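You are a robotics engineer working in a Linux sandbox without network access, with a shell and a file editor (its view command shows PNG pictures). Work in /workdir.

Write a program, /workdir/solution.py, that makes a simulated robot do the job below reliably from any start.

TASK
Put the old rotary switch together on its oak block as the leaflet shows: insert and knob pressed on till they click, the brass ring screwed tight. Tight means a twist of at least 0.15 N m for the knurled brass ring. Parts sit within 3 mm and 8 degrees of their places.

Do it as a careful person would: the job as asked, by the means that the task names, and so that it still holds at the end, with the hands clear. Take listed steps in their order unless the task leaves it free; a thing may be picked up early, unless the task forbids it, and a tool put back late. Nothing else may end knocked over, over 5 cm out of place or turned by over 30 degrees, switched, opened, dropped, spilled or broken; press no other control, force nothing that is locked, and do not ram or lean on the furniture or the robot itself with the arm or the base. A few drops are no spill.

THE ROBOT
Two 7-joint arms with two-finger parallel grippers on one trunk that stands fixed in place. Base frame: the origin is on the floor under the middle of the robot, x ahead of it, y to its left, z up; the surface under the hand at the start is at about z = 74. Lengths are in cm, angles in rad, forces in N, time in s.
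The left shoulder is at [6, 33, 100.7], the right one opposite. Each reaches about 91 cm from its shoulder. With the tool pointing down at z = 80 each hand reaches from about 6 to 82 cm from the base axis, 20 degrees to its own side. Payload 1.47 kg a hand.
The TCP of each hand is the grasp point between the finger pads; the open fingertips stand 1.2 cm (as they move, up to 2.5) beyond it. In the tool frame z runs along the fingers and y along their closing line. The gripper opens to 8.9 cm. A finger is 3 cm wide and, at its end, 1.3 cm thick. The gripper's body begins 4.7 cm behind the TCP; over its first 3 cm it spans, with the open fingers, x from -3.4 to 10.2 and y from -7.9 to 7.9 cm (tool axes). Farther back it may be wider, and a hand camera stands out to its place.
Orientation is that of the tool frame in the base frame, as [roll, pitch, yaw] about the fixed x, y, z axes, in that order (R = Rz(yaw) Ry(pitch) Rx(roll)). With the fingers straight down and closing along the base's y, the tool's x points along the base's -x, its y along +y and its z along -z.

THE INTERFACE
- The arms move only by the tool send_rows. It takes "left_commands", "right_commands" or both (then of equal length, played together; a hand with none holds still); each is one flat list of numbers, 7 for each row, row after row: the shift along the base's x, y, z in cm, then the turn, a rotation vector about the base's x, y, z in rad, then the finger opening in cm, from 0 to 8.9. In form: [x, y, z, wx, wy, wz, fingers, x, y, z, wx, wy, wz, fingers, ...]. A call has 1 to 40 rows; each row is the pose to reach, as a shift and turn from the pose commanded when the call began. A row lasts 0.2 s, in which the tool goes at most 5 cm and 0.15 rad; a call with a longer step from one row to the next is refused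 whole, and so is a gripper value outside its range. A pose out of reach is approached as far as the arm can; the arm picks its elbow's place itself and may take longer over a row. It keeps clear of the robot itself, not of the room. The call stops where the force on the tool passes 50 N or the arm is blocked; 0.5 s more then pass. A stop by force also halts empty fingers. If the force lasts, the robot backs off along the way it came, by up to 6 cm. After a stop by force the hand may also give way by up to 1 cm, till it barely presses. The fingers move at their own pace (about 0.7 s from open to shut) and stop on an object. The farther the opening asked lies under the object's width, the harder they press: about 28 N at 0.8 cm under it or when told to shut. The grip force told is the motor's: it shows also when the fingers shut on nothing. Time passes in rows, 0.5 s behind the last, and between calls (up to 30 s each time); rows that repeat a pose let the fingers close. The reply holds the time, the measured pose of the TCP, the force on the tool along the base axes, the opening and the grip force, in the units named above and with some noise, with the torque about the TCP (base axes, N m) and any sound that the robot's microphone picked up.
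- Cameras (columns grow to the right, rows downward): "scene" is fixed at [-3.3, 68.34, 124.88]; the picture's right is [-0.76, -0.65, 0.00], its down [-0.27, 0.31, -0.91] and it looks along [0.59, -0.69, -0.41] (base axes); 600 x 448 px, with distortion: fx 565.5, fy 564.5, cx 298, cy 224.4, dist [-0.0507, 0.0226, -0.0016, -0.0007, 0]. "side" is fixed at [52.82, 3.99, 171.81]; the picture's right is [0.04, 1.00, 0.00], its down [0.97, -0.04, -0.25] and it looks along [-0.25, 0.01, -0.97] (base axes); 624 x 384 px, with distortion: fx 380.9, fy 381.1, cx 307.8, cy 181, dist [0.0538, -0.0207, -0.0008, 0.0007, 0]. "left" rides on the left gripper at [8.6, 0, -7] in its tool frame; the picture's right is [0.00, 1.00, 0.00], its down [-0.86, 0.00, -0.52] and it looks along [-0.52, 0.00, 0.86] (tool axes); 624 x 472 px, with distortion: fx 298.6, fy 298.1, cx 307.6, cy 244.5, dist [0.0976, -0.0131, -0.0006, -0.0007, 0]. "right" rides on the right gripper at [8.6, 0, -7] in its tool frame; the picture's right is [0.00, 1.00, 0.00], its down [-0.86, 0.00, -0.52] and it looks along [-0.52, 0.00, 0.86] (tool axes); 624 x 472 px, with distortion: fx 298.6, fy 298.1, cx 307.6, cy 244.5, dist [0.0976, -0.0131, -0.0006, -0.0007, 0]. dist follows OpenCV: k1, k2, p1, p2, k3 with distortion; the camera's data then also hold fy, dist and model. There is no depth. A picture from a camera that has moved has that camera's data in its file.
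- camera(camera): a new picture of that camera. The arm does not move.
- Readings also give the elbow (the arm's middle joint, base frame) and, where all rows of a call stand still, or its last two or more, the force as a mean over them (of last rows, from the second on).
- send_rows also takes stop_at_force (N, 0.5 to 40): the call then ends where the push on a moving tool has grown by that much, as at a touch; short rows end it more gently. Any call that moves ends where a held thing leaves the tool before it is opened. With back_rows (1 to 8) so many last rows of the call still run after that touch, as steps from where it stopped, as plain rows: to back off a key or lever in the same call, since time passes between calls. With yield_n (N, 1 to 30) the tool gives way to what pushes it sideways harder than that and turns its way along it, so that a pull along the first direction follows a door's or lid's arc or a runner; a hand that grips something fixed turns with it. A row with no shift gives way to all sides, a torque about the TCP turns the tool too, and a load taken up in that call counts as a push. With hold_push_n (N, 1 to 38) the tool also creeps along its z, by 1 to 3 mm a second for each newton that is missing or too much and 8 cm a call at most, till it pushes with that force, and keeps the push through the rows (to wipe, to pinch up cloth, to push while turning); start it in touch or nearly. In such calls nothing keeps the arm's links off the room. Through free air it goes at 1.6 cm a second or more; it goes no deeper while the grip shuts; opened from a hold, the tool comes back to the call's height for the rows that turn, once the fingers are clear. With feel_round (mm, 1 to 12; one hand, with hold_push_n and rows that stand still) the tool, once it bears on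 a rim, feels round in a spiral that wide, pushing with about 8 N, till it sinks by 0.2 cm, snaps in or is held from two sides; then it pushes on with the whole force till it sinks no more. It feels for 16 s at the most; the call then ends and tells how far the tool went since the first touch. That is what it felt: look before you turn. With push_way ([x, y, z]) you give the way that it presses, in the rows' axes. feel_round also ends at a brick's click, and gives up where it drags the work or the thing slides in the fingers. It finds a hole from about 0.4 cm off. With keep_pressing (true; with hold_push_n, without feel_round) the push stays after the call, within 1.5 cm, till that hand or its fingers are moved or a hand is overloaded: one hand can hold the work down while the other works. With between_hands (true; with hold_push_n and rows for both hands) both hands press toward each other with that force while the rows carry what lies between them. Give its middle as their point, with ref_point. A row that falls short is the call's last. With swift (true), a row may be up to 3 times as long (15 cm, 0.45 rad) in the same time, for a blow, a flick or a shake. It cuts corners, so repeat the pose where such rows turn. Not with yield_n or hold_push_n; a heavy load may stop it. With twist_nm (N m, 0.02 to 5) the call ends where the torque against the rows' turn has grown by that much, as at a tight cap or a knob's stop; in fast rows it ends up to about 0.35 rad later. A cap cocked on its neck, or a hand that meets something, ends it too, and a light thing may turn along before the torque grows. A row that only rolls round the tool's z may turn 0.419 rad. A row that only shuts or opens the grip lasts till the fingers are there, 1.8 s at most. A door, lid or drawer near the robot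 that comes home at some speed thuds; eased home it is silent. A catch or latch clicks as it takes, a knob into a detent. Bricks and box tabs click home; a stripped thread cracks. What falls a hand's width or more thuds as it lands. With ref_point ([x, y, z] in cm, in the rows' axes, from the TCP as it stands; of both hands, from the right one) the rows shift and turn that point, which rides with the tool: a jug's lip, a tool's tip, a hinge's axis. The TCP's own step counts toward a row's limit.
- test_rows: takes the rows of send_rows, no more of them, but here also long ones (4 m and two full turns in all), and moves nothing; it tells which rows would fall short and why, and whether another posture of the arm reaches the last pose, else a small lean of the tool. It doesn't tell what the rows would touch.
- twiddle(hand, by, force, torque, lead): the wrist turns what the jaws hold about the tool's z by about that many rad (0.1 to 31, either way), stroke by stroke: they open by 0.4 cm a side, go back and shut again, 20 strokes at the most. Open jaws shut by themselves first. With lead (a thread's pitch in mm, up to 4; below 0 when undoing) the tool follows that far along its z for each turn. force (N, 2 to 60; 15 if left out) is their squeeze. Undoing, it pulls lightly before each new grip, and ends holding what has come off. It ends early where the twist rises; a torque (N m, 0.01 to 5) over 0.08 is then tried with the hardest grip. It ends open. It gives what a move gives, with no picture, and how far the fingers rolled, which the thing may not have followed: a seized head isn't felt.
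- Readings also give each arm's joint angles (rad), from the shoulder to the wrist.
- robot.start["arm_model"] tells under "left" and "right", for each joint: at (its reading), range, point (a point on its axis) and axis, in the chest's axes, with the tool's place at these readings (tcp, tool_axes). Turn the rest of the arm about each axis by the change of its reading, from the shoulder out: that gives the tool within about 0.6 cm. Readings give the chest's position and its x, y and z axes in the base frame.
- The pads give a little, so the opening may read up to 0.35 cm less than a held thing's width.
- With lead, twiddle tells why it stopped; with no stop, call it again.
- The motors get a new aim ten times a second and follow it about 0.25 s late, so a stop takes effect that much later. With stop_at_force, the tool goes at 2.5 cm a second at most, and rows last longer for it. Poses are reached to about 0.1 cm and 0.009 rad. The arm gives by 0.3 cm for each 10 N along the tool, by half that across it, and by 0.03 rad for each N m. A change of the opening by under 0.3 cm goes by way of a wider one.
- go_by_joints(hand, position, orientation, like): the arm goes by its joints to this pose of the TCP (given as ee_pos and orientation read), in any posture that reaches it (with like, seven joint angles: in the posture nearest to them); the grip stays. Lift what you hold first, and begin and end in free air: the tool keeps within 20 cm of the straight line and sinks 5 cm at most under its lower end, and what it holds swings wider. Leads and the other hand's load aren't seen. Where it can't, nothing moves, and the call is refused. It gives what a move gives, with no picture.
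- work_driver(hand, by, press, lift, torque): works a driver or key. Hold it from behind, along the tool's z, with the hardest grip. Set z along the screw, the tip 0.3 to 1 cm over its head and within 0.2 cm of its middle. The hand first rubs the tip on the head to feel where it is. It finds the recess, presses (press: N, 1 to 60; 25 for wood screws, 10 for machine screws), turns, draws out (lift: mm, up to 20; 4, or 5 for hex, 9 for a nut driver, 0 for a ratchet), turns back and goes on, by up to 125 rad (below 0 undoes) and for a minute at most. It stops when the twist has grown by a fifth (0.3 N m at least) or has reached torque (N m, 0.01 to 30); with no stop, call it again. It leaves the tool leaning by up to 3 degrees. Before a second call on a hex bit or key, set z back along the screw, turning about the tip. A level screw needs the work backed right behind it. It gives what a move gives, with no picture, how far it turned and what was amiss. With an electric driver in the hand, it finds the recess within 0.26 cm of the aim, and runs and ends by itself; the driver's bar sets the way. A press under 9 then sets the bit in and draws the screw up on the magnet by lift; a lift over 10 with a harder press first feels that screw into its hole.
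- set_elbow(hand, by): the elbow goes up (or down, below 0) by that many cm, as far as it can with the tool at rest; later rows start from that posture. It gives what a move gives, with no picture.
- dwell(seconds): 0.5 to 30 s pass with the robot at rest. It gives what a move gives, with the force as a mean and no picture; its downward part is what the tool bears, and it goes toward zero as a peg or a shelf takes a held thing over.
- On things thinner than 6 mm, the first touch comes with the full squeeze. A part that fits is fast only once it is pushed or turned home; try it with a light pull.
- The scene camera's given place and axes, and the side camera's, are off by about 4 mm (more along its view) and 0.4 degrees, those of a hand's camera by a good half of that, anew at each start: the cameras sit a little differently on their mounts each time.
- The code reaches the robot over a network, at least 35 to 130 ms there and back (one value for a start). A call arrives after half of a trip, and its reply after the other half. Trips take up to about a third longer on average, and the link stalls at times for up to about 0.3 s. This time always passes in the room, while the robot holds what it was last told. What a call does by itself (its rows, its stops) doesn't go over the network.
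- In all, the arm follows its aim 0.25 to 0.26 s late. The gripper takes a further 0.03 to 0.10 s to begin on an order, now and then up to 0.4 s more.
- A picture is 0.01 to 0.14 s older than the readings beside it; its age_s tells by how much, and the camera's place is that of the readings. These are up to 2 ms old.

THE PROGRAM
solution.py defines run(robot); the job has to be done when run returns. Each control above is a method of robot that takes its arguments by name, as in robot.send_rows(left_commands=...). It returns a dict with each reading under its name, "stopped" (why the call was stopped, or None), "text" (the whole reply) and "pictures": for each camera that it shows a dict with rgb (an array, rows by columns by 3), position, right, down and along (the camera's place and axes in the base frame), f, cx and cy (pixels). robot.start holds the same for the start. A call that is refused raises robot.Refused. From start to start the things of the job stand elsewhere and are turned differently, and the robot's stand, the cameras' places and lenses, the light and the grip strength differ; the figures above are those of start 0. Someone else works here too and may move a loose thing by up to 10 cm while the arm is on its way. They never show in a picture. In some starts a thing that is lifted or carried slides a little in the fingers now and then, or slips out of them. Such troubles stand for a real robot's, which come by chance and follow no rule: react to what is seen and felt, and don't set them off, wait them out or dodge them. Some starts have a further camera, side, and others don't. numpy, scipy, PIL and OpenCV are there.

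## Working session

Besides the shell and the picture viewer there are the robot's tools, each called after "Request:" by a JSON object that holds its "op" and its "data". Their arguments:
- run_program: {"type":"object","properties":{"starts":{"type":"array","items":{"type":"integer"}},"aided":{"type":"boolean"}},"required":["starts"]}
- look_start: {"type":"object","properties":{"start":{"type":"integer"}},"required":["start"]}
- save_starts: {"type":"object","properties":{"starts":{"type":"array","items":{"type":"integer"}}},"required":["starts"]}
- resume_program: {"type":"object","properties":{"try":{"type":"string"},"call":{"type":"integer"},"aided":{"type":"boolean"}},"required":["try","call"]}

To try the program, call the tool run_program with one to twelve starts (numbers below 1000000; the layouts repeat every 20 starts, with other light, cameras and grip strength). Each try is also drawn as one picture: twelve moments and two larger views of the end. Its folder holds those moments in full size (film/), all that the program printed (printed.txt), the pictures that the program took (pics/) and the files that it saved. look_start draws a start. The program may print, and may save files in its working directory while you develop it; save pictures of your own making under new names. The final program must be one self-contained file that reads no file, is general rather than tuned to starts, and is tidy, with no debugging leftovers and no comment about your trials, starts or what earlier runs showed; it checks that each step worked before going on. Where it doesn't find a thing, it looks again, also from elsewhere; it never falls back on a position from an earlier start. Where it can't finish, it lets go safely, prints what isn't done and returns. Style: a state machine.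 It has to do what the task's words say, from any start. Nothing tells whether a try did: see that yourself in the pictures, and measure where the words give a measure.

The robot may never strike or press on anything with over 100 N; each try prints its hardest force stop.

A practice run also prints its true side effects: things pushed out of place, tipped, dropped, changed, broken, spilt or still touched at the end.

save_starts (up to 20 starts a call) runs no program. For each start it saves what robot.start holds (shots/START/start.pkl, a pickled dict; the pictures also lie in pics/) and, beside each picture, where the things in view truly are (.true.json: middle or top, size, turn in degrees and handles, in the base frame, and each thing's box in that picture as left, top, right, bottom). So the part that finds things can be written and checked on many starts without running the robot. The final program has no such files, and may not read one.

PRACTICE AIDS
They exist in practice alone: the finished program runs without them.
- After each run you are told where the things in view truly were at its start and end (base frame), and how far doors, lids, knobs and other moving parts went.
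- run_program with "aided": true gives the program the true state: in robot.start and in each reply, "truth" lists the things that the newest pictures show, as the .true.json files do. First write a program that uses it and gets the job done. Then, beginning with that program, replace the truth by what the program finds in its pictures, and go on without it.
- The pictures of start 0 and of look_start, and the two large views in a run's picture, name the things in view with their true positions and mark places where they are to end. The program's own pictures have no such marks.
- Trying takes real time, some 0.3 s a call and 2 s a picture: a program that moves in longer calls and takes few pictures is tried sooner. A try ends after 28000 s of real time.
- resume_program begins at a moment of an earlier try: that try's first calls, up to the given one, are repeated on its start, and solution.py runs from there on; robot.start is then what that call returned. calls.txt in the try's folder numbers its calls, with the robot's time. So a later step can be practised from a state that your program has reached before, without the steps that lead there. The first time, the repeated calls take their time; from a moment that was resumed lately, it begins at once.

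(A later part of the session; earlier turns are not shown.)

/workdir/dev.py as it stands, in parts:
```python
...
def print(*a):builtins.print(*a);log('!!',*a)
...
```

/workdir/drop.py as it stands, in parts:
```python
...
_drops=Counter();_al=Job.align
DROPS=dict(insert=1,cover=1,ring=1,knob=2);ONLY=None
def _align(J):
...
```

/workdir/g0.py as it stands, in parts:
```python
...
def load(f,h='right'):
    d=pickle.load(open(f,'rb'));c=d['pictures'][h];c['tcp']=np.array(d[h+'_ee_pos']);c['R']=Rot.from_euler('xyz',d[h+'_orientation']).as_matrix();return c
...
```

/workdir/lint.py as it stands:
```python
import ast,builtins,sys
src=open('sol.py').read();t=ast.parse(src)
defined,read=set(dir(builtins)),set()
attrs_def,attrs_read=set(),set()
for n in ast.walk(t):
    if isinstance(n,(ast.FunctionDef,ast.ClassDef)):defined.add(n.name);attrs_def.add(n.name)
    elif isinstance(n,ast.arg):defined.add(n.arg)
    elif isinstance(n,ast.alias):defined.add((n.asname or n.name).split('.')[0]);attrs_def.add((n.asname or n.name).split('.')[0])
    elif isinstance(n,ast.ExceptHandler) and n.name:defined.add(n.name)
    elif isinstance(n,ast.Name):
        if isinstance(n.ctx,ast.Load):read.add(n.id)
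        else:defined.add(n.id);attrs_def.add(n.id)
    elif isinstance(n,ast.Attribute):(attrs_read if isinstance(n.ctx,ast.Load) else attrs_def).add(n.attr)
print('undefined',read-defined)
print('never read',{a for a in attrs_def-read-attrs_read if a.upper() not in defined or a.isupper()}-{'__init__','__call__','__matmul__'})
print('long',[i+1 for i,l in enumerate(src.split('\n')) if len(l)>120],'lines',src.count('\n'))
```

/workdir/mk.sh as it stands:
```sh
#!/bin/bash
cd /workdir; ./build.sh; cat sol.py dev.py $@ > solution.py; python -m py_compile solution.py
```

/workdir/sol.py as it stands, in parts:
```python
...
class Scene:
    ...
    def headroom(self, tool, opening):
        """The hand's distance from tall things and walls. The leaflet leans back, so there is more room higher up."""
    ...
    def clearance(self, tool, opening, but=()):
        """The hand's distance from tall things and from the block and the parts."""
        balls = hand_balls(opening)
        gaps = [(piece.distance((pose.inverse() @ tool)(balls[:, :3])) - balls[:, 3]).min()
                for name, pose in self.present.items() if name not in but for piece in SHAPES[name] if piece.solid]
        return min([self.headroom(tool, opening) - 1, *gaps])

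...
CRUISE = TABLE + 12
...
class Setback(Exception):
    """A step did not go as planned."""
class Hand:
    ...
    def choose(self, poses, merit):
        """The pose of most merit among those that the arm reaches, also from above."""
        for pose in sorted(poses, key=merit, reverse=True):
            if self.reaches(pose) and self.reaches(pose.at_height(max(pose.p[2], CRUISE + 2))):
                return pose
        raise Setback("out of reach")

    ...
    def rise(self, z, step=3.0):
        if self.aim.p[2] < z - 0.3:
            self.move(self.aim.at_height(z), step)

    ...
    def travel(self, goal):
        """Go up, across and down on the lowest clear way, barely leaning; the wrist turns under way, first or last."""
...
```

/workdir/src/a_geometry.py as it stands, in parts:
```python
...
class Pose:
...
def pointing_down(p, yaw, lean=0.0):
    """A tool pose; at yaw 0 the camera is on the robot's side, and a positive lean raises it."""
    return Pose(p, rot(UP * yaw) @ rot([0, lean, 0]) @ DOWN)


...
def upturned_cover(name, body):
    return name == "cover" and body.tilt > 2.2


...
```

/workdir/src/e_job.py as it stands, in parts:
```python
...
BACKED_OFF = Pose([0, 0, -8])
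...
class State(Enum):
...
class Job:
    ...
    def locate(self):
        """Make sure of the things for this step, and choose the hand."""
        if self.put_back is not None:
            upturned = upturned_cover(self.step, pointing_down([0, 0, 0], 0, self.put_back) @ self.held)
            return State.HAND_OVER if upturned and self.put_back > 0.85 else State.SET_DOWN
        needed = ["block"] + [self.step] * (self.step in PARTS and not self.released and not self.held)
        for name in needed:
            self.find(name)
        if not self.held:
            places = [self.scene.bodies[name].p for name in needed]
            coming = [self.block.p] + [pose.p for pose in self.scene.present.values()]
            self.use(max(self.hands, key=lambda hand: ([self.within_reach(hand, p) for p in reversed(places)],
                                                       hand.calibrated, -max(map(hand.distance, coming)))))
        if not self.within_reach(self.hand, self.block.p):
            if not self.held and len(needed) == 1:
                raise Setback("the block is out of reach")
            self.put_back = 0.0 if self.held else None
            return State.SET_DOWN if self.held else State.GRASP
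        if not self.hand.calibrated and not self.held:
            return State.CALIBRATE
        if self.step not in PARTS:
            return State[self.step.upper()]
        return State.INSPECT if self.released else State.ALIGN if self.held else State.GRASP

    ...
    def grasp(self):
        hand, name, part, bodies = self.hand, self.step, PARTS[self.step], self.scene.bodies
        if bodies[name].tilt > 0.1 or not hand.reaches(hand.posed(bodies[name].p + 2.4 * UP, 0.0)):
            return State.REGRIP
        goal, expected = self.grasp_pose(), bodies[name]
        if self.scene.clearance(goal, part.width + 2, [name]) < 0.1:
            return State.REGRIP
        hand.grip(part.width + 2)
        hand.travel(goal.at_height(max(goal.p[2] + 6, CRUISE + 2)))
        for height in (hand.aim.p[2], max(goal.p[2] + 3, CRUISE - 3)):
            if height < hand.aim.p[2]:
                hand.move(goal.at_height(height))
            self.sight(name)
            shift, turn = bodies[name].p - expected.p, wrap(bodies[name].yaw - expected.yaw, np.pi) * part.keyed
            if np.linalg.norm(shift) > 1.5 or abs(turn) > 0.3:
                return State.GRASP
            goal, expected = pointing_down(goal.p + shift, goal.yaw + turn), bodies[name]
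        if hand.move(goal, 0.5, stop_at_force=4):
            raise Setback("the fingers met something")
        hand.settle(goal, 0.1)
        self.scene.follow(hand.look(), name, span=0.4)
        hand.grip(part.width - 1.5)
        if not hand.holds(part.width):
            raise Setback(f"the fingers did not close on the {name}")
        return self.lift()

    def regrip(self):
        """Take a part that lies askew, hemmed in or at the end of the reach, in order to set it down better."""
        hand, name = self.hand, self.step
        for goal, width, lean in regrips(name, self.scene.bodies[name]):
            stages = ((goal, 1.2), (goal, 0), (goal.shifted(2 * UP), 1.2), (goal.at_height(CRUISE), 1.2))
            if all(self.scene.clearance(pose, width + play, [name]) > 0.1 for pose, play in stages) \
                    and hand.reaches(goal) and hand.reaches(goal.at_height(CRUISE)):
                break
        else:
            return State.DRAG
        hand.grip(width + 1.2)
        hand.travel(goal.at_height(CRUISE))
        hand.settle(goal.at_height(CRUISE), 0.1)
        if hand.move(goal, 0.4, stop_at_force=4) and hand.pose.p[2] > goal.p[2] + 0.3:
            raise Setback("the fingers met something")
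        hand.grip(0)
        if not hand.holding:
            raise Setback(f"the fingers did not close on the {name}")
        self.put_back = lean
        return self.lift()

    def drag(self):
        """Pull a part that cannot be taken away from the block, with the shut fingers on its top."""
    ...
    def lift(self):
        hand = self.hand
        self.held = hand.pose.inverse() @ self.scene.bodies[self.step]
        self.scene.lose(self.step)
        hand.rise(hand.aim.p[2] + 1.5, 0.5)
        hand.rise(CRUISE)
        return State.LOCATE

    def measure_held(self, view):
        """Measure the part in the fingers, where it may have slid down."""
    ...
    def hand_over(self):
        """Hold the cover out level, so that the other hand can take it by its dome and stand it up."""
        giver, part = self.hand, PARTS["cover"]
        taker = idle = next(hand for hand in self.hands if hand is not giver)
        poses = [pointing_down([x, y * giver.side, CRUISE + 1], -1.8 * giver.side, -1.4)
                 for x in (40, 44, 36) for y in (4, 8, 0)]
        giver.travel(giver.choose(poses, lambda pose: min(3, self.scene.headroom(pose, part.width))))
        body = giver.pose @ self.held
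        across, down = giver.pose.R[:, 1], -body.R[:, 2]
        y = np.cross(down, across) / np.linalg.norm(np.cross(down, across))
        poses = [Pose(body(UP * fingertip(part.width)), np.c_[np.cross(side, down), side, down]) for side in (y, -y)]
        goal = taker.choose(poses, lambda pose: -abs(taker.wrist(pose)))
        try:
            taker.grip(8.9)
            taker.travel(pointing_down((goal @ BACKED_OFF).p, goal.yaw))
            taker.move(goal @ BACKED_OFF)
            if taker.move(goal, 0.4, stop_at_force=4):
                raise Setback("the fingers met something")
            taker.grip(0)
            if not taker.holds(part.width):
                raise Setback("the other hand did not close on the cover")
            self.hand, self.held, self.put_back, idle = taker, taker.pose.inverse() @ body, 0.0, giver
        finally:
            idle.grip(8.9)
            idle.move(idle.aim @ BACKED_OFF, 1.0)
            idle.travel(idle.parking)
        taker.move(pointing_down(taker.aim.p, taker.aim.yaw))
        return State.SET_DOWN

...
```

```bash
cd /workdir && sed -n '213,222p' runs/045_start213/log.txt | cut -c1-170; sed -n '303,318p' runs/045_start206/log.txt | cut -c1-150; cat > mv.py <<'E'
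import sys,glob,pickle,numpy as np
last={}
for f in sorted(glob.glob(f'runs/{sys.argv[1]}/v*.pkl')):
    d=pickle.load(open(f,'rb'))
    for t in d['truth'] or []:
        n,c=t['name'],np.array(t['centre'])
        if n in last and np.linalg.norm(c-last[n][0])>0.25 and (d['step'] or 'x') not in n and 'oak' not in n:print(n,last[n][1],last[n][0],'->',f[-8:-4],d['who'],c)
        last[n]=c,f[-8:-4]
E
python mv.py 045_start208; python mv.py 045_start206
```

```text
== REGRIP cover clicks 0 turns 0.00
  [246] l grip<regrip [39.89, -10.03, 85.72] y-168 F[-0.1, -0.6, 0.3] Tz-0.02 o6.58 g0 E[18, 20, 124] j0.9 block=[45.11, 7.11, 74.0]/121/0 cover=[34.9, -10.9, 74.0]/25/18
  [248] l swing<travel [33.77, -11.74, 86.02] y-148 F[-0.5, 0.3, 0.7] Tz0.02 o6.58 g0 E[13, 21, 127] j1.6 block=[45.11, 7.11, 74.0]/121/0 cover=[34.9, -10.9, 74.0]/25/180
  [249] l swing<travel [33.86, -11.81, 86.0] y-148 F[-0.2, 0.4, 0.6] Tz-0.01 o6.58 g0 E[12, 19, 126] j2.0 block=[45.11, 7.11, 74.0]/121/0 cover=[34.9, -10.9, 74.0]/25/180
  [250] l swing<travel [33.82, -11.86, 86.01] y-148 F[-0.2, 0.5, -0.3] Tz0.0 o6.58 g0 E[10, 15, 124] j2.3 block=[45.11, 7.11, 74.0]/121/0 cover=[34.9, -10.9, 74.0]/25/180
!! cover: it found no way there; nothing moved
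== RECOVER cover clicks 0 turns 0.00
  [252] l grip<back_off [33.86, -11.82, 85.99] y-148 F[0.5, -0.4, -0.6] Tz0.01 o8.08 g0 E[10, 15, 124] j2.3 block=[45.11, 7.11, 74.0]/121/0 cover=[34.9, -10.9, 74.0]/25/1
  [253] l move<rise [33.86, -11.8, 86.94] y-148 F[-0.2, 0.1, -0.1] Tz0.02 o8.08 g0 E[10, 15, 124] j2.3 block=[45.11, 7.11, 74.0]/121/0 cover=[34.9, -10.9, 74.0]/25/180 
== LOCATE cover clicks 0 turns 0.00
DROP
  [413] r swing<travel [38.26, 14.07, 86.04] y-106 F[0.1, -0.2, 0.0] Tz0.04 o5.24 g28 E[16, -19, 125] j-0.3 block=[41.42, -10.62, 74.0]/101/0 cover=[3
  [416] r swing<travel [38.37, 15.78, 86.0] y165 F[-0.1, -0.8, 0.4] Tz0.04 o5.24 g27 E[16, -18, 124] j1.2 block=[41.42, -10.62, 74.0]/101/0 cover=[38.
  [417] r swing<travel [38.4, 15.76, 86.02] y165 F[-0.4, 0.6, -0.2] Tz-0.01 o5.24 g28 E[14, -17, 125] j1.8 block=[41.42, -10.62, 74.0]/101/0 cover=[38
  [418] r swing<travel [38.45, 15.69, 85.97] y165 F[0.2, -0.5, 0.5] Tz0.01 o5.22 g28 E[12, -14, 123] j2.2 block=[41.42, -10.62, 74.0]/101/0 cover=[39.
!! cover: it found no way there; nothing moved
== RECOVER cover clicks 0 turns 0.00
  [420] r move<rise [38.38, 15.74, 86.99] y165 F[-0.4, -0.1, 0.3] Tz0.03 o5.22 g28 E[12, -15, 124] j2.2 block=[41.42, -10.62, 74.0]/101/0 cover=[39.3,
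== LOCATE cover clicks 0 turns 0.00
== SET_DOWN cover clicks 0 turns 0.00
  [422] r swing<travel [38.37, 15.76, 87.04] y165 F[-1.4, -0.3, 1.2] Tz-0.04 o5.22 g27 E[14, -18, 125] j1.8 block=[41.42, -10.62, 74.0]/101/0 cover=[3
  [423] r swing<travel [38.4, 15.7, 87.02] y165 F[-1.0, 0.3, -0.3] Tz0.01 o5.22 g28 E[16, -18, 124] j1.2 block=[41.42, -10.62, 74.0]/101/0 cover=[38.4
  [426] r swing<travel [40.21, 13.91, 86.51] y-124 F[-0.5, 0.1, -0.1] Tz0.02 o3.79 g0 E[17, -19, 125] j-0.0 block=[41.42, -10.62, 74.0]/101/0 cover=[4
  [426] r swing<travel [40.2, 13.89, 86.47] y-124 F[0.0, -0.2, 0.3] Tz0.0 o3.79 g0 E[17, -19, 125] j-0.0 block=[41.42, -10.62, 74.0]/101/0 cover=[50.1
!! letting go: stopped (right hand): the held thing left the tool; the commanded pose is now the measured one
  [427] r grip<back_off [40.19, 13.89, 86.46] y-124 F[-0.4, -0.3, -0.6] Tz-0.03 o5.27 g0 E[17, -19, 125] j-0.0 block=[41.42, -10.62, 74.0]/101/0 cover
porcelain switch insert v011 [38.3 13.8 76.4] -> v012 find<locate [41.7 17.5 76.4]
switch leaflet v019 [72.6  8.3 87.3] -> v021 look_round<find [73.8  8.5 87.3]
```

```bash
cd /workdir && awk 'NR>=70 && NR<=132' runs/045_start208/log.txt | grep -E '^\s+\[' | sed 's/ Tz.*E\[/ E[/; s/ block.*//' | cut -c1-110 | head -44
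```

```text
  [115] r swing<travel [51.21, 8.19, 86.03] y158 F[-0.4, 1.2, -0.2] E[24, -19, 120] j0.9
  [116] r move<travel [51.2, 8.17, 85.57] y158 F[-0.2, 0.5, -0.3] E[24, -19, 120] j0.9
  [122] r grip<regrip [51.2, 8.17, 85.57] y158 F[0.5, -0.6, -0.1] E[24, -19, 120] j0.9
  [123] r move<rise [51.23, 8.23, 86.0] y158 F[-0.9, 0.3, -0.2] E[24, -18, 120] j0.9
  [125] r swing<travel [49.48, 8.15, 85.95] y-132 F[-0.5, 0.4, -0.4] E[22, -18, 121] j-0.1
  [127] r swing<travel [47.75, 8.05, 86.01] y-62 F[0.9, 0.2, 0.4] E[19, -20, 124] j-1.3
  [129] r swing<travel [47.8, 8.01, 85.97] y-62 F[-0.1, -0.2, 0.0] E[20, -22, 125] j-1.7
  [130] r swing<travel [47.73, 8.07, 85.98] y-62 F[0.5, 0.7, -0.2] E[23, -24, 124] j-2.1
  [131] r swing<travel [47.79, 8.02, 86.03] y-62 F[0.2, 0.4, -0.4] E[27, -24, 120] j-2.4
  [137] r move<regrip [47.76, 8.02, 76.97] y-62 F[0.5, 0.1, 0.8] E[30, -23, 115] j-2.5
  [138] r grip<regrip [47.76, 8.02, 76.98] y-62 F[-0.6, -0.3, 0.0] E[30, -23, 115] j-2.5
  [140] r move<rise [47.8, 8.02, 78.39] y-62 F[0.0, 0.0, -0.1] E[30, -24, 116] j-2.5
  [142] r move<rise [47.78, 8.08, 86.02] y-62 F[0.9, 0.0, 0.8] E[27, -25, 120] j-2.4
  [143] r swing<travel [47.8, 8.0, 85.96] y-62 F[0.1, 0.1, -1.2] E[22, -23, 124] j-2.1
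  [145] r swing<travel [47.77, 8.09, 86.02] y-62 F[0.1, 0.5, -0.1] E[20, -22, 125] j-1.7
  [146] r swing<travel [47.78, 8.04, 85.98] y-62 F[-0.2, 0.2, 0.2] E[19, -20, 124] j-1.3
  [149] r swing<travel [43.9, 2.03, 86.49] y-159 F[-0.8, 0.5, -0.4] E[15, -24, 127] j0.4
  [152] r swing<travel [39.97, -3.99, 87.05] y103 F[0.1, 0.2, -0.2] E[11, -28, 130] j2.0
  [153] r swing<travel [39.97, -4.06, 86.97] y103 F[-0.6, 0.1, -0.2] E[10, -30, 130] j1.4
  [155] r swing<travel [39.98, -4.06, 87.01] y103 F[-0.6, -0.2, 0.3] E[14, -30, 129] j0.8
  [156] r swing<travel [39.95, -4.03, 86.98] y103 F[-0.1, 0.2, -0.7] E[21, -30, 126] j0.4
  [157] l grip<hand_over [25.98, 39.0, 105.01] y-163 F[0.4, -0.6, -0.5] E[-14, 27, 122] j-0.0
  [159] l swing<travel [29.19, 29.91, 102.56] y-174 F[-0.2, 0.2, -0.1] E[-13, 30, 123] j0.1
  [160] l swing<travel [32.4, 20.76, 100.14] y-177 F[0.1, -0.3, -0.1] E[-9, 31, 126] j0.2
  [161] l swing<travel [35.56, 11.7, 97.75] y-174 F[0.4, 0.3, -0.1] E[-2, 31, 129] j0.6
  [162] l swing<travel [38.76, 2.57, 95.27] y-167 F[-0.4, -0.1, 0.1] E[9, 30, 130] j1.0
  [164] l move<hand_over [38.77, 2.62, 95.33] y-167 F[0.0, -1.1, -0.2] E[4, 36, 130] j0.3
  [170] l move<hand_over [39.47, -1.68, 88.57] y-167 F[0.5, 0.9, 0.0] E[9, 30, 130] j0.1
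  [172] l grip<hand_over [39.45, -1.63, 88.52] y-167 F[-1.3, -1.2, -0.3] E[9, 30, 130] j0.1
  [174] r grip<hand_over [39.96, -4.05, 86.98] y103 F[-0.4, 0.1, -0.7] E[21, -30, 126] j0.4
  [176] r move<hand_over [41.73, -11.68, 88.41] y103 F[0.1, 0.3, -0.5] E[21, -33, 126] j0.4
  [178] r swing<travel [41.75, -11.69, 88.36] y103 F[0.7, -0.6, -0.6] E[13, -32, 129] j0.7
  [180] r swing<travel [41.75, -11.69, 88.44] y103 F[0.2, 0.3, -1.3] E[9, -32, 130] j1.2
  [181] r swing<travel [41.74, -11.68, 88.39] y103 F[0.9, 0.4, -0.1] E[9, -31, 130] j1.9
  [183] r swing<travel [36.46, -20.8, 93.91] y130 F[0.2, -0.2, -0.8] E[-4, -30, 129] j1.1
  [184] r swing<travel [31.24, -29.95, 99.45] y151 F[-1.1, -0.1, -0.2] E[-12, -31, 124] j0.5
  [186] r swing<travel [25.95, -39.02, 105.04] y163 F[0.1, 0.2, -0.4] E[-14, -27, 122] j0.0
  [188] l move<hand_over [39.47, -1.65, 88.57] y-167 F[0.1, -0.4, -0.1] E[12, 26, 129] j1.0
  [190] l swing<travel [49.94, -0.08, 85.97] y-143 F[-0.1, -0.9, -0.2] E[19, 23, 126] j1.3
  [192] l move<set_down [49.92, -0.01, 78.91] y-143 F[-0.2, 0.8, -0.4] E[21, 22, 124] j1.3
  [195] l move<set_down [50.11, -0.08, 76.35] y-143 F[-0.5, -0.6, 0.5] E[22, 21, 123] j1.3
  [197] l grip<set_down [50.11, -0.08, 76.35] y-143 F[-0.3, -0.3, 0.2] E[22, 21, 123] j1.3
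  [198] l move<rise [50.08, -0.03, 86.04] y-143 F[0.1, -0.5, -0.3] E[19, 24, 126] j1.3
  [200] l swing<travel [48.05, 6.76, 95.39] y-108 F[-0.9, 0.8, -0.6] E[13, 29, 129] j1.8
```

```bash
cd /workdir && python - <<'E'
def sub(f,a,b):
    s=open(f).read();assert s.count(a)==1,(f,a,s.count(a));open(f,'w').write(s.replace(a,b))
G,J='src/a_geometry.py','src/e_job.py'
sub(J,'''            upturned = upturned_cover(self.step, pointing_down([0, 0, 0], 0, self.put_back) @ self.held)
            return State.HAND_OVER if upturned and self.put_back > 0.85 else State.SET_DOWN
''','''            return State.SET_DOWN
''')
sub(J,'''        self.put_back = lean
        return self.lift()
''','''        self.put_back = lean
        self.lift()
        return State.HAND_OVER if upturned_cover(name, self.scene.bodies[name]) and lean > 0.95 else State.SET_DOWN
''')
sub(J,'''            raise Setback(f"the fingers did not close on the {name}")
        return self.lift()
''','''            raise Setback(f"the fingers did not close on the {name}")
        self.lift()
        return State.LOCATE
''')
sub(J,'''        hand.rise(CRUISE)
        return State.LOCATE

    def measure_held''','''        hand.rise(CRUISE)

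    def measure_held''')
sub(J,'''        poses = [pointing_down([x, y * giver.side, CRUISE + 1], -1.8 * giver.side, -1.4)
                 for x in (40, 44, 36) for y in (4, 8, 0)]
        giver.travel(giver.choose(poses, lambda pose: min(3, self.scene.headroom(pose, part.width))))
''','''        poses = [pointing_down([x, y * giver.side, z], -1.8 * giver.side, -1.4)
                 for z in (CRUISE + 1, CRUISE + 6) for x in (40, 44, 36) for y in (4, 8, 0)]
        giver.travel(giver.choose(poses, lambda pose: min(
            1.5, *(self.scene.clearance(pose @ Pose(share * BACKED_OFF.p), 8.9) for share in (0, 0.5, 1)))))
''')
E
sed -i 's/DROPS=dict(insert=1,cover=1,ring=1,knob=2)/DROPS=dict(insert=1,cover=2,ring=1,knob=1)/' drop.py; ./mk.sh drop.py; python lint.py; rm -rf runs/044_*/v*.pkl runs/045_*/v*.pkl runs/04[2-5]_*/pics; tar czf /workdir/backup_src.tgz src *.py *.sh; du -sm .
```

```text
undefined set()
never read {'CHECK'}
long [] lines 1533
263	.
```

Request:
{"op": "run_program", "data": {"starts": [208,129,215,216,217,218], "aided": true}}

```text
start 208: the program ran to its end; ended at 1068 s after 660 calls; force stops 0; side effects: switch ring on the floor; picture: runs/046_start208/film.png
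truly, at the start (base frame, cm): oak switch block middle [38.9, -19.6, 75.5], turned 52.0 degrees; round switch cover middle [46.6, 1.1, 75.3], turned 136.0 degrees; porcelain switch insert middle [38.3, 13.8, 76.4], turned -161.0 degrees; knurled brass ring middle [57.4, 21.6, 74.4], turned -32.0 degrees; cream wing knob middle [38.7, 0.2, 75.2], turned -114.0 degrees; switch leaflet middle [72.6, 8.3, 87.3], turned -87.0 degrees
truly, at the end (base frame, cm): oak switch block middle [40.1, -25.4, 75.5], turned 58.0 degrees; round switch cover middle [37.8, -29.0, 77.4], turned 119.0 degrees; porcelain switch insert middle [37.8, -29.0, 78.5], turned 58.0 degrees; knurled brass ring middle [21.2, -32.0, 0.4], turned 160.0 degrees; cream wing knob middle [38.7, 0.2, 75.2], turned -114.0 degrees; two-hole fuse cover middle [40.0, 61.0, 75.8], turned -8.0 degrees
insert: the pictures of the block disagree
insert: dropped on purpose
cover: dropped on purpose
cover: dropped on purpose
ring: dropped on purpose
ring: the ring is nowhere to be seen
ring: the ring is nowhere to be seen
Not done: ring, screw, knob, check
sounds {'heard': 2, 'snap': 1, 'thud': 2} real 1178 sim 1068.4 pics 142

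start 129: the program ran to its end; ended at 1670 s after 1105 calls; force stops 0; side effects: none; picture: runs/046_start129/film.png
truly, at the start (base frame, cm): oak switch block middle [53.3, 4.1, 75.5], turned -139.0 degrees; round switch cover middle [39.1, -5.8, 75.3], turned -75.0 degrees; porcelain switch insert middle [37.2, 3.8, 76.4], turned 124.0 degrees; knurled brass ring middle [31.4, -11.6, 74.4], turned -177.0 degrees; cream wing knob middle [30.7, -0.3, 75.2], turned 97.0 degrees; switch leaflet middle [74.5, -8.2, 87.3], turned -95.0 degrees; two-hole fuse cover middle [40.0, 51.0, 75.8], turned -8.0 degrees; porcelain fuse cap middle [54.0, 54.0, 75.6], turned 90.0 degrees
truly, at the end (base frame, cm): oak switch block middle [53.2, 4.1, 75.5], turned -145.0 degrees; round switch cover middle [56.7, 6.6, 77.4], turned -109.0 degrees; porcelain switch insert middle [56.7, 6.6, 78.5], turned -145.0 degrees; knurled brass ring middle [56.7, 6.6, 79.2], turned -67.0 degrees; cream wing knob middle [63.9, -8.7, 75.1], turned 8.0 degrees; two-hole fuse cover middle [40.0, 51.0, 75.8], turned -8.0 degrees; porcelain fuse cap middle [54.0, 54.0, 75.6], turned 90.0 degrees
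insert: dropped on purpose
cover: dropped on purpose
cover: dropped on purpose
cover: stopped (left hand): the held thing left the tool; the commanded pose is now the measured one
ring: dropped on purpose
knob: dropped on purpose
knob: the knob is nowhere to be seen
knob: the fingers did not close on the knob
knob: the knob is nowhere to be seen
Not done: knob, check
sounds {'heard': 3, 'snap': 1, 'thud': 2} real 1845 sim 1670.2 pics 203

start 215: the program ran to its end; ended at 1310 s after 853 calls; force stops 0; side effects: none; picture: runs/046_start215/film.png
truly, at the start (base frame, cm): oak switch block middle [43.5, 20.3, 75.5], turned -145.0 degrees; round switch cover middle [50.5, 0.1, 75.3], turned -108.0 degrees; porcelain switch insert middle [28.7, -0.9, 76.4], turned 119.0 degrees; knurled brass ring middle [26.1, 15.3, 74.4], turned -115.0 degrees; cream wing knob middle [35.4, -12.1, 75.2], turned -101.0 degrees; switch leaflet middle [70.0, 2.9, 87.3], turned -90.0 degrees
truly, at the end (base frame, cm): oak switch block middle [43.0, 20.7, 75.5], turned -148.0 degrees; round switch cover middle [46.7, 23.0, 77.4], turned 26.0 degrees; porcelain switch insert middle [46.7, 23.0, 78.5], turned 33.0 degrees; knurled brass ring middle [46.7, 23.0, 79.2], turned 70.0 degrees; cream wing knob middle [46.7, 23.0, 81.0], turned 32.0 degrees; two-hole fuse cover middle [35.0, 56.0, 75.8], turned -8.0 degrees; porcelain fuse cap middle [49.0, 59.0, 75.6], turned 90.0 degrees
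insert: dropped on purpose
cover: dropped on purpose
cover: dropped on purpose
ring: dropped on purpose
ring: the ring is nowhere to be seen
ring: it does not sit in its place
knob: dropped on purpose
The switch is put together.
sounds {'heard': 2, 'snap': 2} real 1511 sim 1310.3 pics 174

start 216: the program ran to its end; ended at 910 s after 541 calls; force stops 0; side effects: none; picture: runs/046_start216/film.png
truly, at the start (base frame, cm): oak switch block middle [33.1, 1.2, 75.5], turned -99.0 degrees; round switch cover middle [38.1, -18.9, 75.3], turned -172.0 degrees; porcelain switch insert middle [47.3, 8.0, 76.4], turned 35.0 degrees; knurled brass ring middle [32.2, 13.0, 74.4], turned 149.0 degrees; cream wing knob middle [42.1, -11.0, 75.2], turned 124.0 degrees; switch leaflet middle [69.9, -1.0, 87.3], turned -83.0 degrees; two-hole fuse cover middle [35.0, 46.0, 75.8], turned -8.0 degrees
truly, at the end (base frame, cm): oak switch block middle [32.9, 1.3, 75.5], turned -108.0 degrees; round switch cover middle [34.3, 5.3, 77.4], turned 53.0 degrees; porcelain switch insert middle [34.3, 5.4, 78.5], turned -110.0 degrees; knurled brass ring middle [34.3, 5.4, 79.2], turned -5.0 degrees; cream wing knob middle [34.3, 5.4, 81.0], turned -108.0 degrees; two-hole fuse cover middle [35.0, 46.0, 75.8], turned -8.0 degrees; slate fuse board middle [39.0, 67.0, 77.1], turned -92.0 degrees
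insert: dropped on purpose
cover: dropped on purpose
cover: dropped on purpose
ring: dropped on purpose
knob: dropped on purpose
The switch is put together.
sounds {'heard': 4, 'snap': 3, 'pop': 1} real 1108 sim 909.9 pics 101

start 217: the program ran to its end; ended at 849 s after 534 calls; force stops 0; side effects: none; picture: runs/046_start217/film.png
truly, at the start (base frame, cm): oak switch block middle [54.5, -13.3, 75.5], turned -26.0 degrees; round switch cover middle [39.6, -32.5, 75.3], turned -102.0 degrees; porcelain switch insert middle [53.0, 3.7, 76.4], turned -1.0 degrees; knurled brass ring middle [39.1, 6.5, 74.4], turned 97.0 degrees; cream wing knob middle [39.1, -8.2, 75.2], turned 145.0 degrees
truly, at the end (base frame, cm): oak switch block middle [54.3, -13.6, 75.5], turned -33.0 degrees; round switch cover middle [50.7, -11.2, 77.4], turned -57.0 degrees; porcelain switch insert middle [50.8, -11.2, 78.5], turned -34.0 degrees; knurled brass ring middle [50.8, -11.2, 79.2], turned -171.0 degrees; cream wing knob middle [50.8, -11.2, 81.0], turned -32.0 degrees; two-hole fuse cover middle [45.0, 46.0, 75.8], turned -8.0 degrees; porcelain fuse cap middle [59.0, 49.0, 75.6], turned 90.0 degrees
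insert: dropped on purpose
cover: dropped on purpose
cover: dropped on purpose
ring: stopped (right hand): the held thing left the tool; the commanded pose is now the measured one
knob: dropped on purpose
The switch is put together.
sounds {'heard': 2, 'snap': 2} real 995 sim 849.1 pics 105

start 218: the program ran to its end; ended at 1470 s after 888 calls; force stops 0; side effects: none; picture: runs/046_start218/film.png
truly, at the start (base frame, cm): oak switch block middle [43.5, -15.7, 75.5], turned 73.0 degrees; round switch cover middle [31.7, -15.2, 75.3], turned 77.0 degrees; porcelain switch insert middle [37.5, 23.5, 76.4], turned 135.0 degrees; knurled brass ring middle [35.0, 7.9, 74.4], turned 155.0 degrees; cream wing knob middle [47.5, 8.3, 75.2], turned 3.0 degrees; switch leaflet middle [69.5, -2.7, 87.3], turned -94.0 degrees; oil can middle [85.0, -36.9, 83.3], turned -100.0 degrees
truly, at the end (base frame, cm): oak switch block middle [37.7, -20.5, 75.5], turned 71.0 degrees; round switch cover middle [36.3, -24.6, 77.4], turned -104.0 degrees; porcelain switch insert middle [36.4, -24.6, 78.5], turned -110.0 degrees; knurled brass ring middle [36.4, -24.6, 79.2], turned -90.0 degrees; cream wing knob middle [36.4, -24.6, 81.0], turned 71.0 degrees; two-hole fuse cover middle [35.0, 56.0, 75.8], turned -8.0 degrees; porcelain fuse cap middle [49.0, 59.0, 75.6], turned 90.0 degrees
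insert: the pictures of the block disagree
insert: dropped on purpose
cover: dropped on purpose
cover: dropped on purpose
cover: stopped (right hand): the held thing left the tool; the commanded pose is now the measured one
ring: dropped on purpose
ring: the ring slides over its thread, so it is upside down
ring: stopped (right hand): the held thing left the tool; the commanded pose is now the measured one
ring: stopped in row 1 (right hand): the held thing left the tool; the commanded pose is now the measured one
knob: stopped (right hand): the held thing left the tool; the commanded pose is now the measured one
The switch is put together.
sounds {'heard': 5, 'snap': 3, 'thud': 2, 'pop': 1} real 1723 sim 1470.3 pics 170
```

```bash
cd /workdir && ls && du -sh . && ls runs | tail -20 && wc -l src/*.py
```

```text
__pycache__
al.py
backup_src.tgz
build.sh
core.py
dbg.py
dev.py
drop.py
ev.py
exp1.py
exp2.py
exp3.py
exp4.py
exp5.py
exp6.py
exp7.py
exp8.py
fit0.py
flip.py
g0.py
ho.py
lib0.py
lint.py
log.py
mk.sh
mont.py
mv.py
off.py
pics
pr.sh
runs
shots
sl.py
slides.py
sol.py
solution.py
src
src_032
src_039
st.py
start0
t1.py
t10.py
t14.py
t2.py
t20.py
t21.py
t22.py
t23.py
t3.py
t4.py
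t5.py
t6.py
t7.py
t8.py
t9.py
tmp
vv.py
xp.py
xq.py
633M	.
041_start214
042_start129
042_start208
042_start213
042_start214
043_start208
044_start202
044_start206
044_start208
044_start213
045_start202
045_start206
045_start208
045_start213
046_start129
046_start208
046_start215
046_start216
046_start217
046_start218
  246 src/a_geometry.py
  290 src/b_vision.py
  200 src/c_scene.py
  206 src/d_hand.py
  591 src/e_job.py
 1533 total
```

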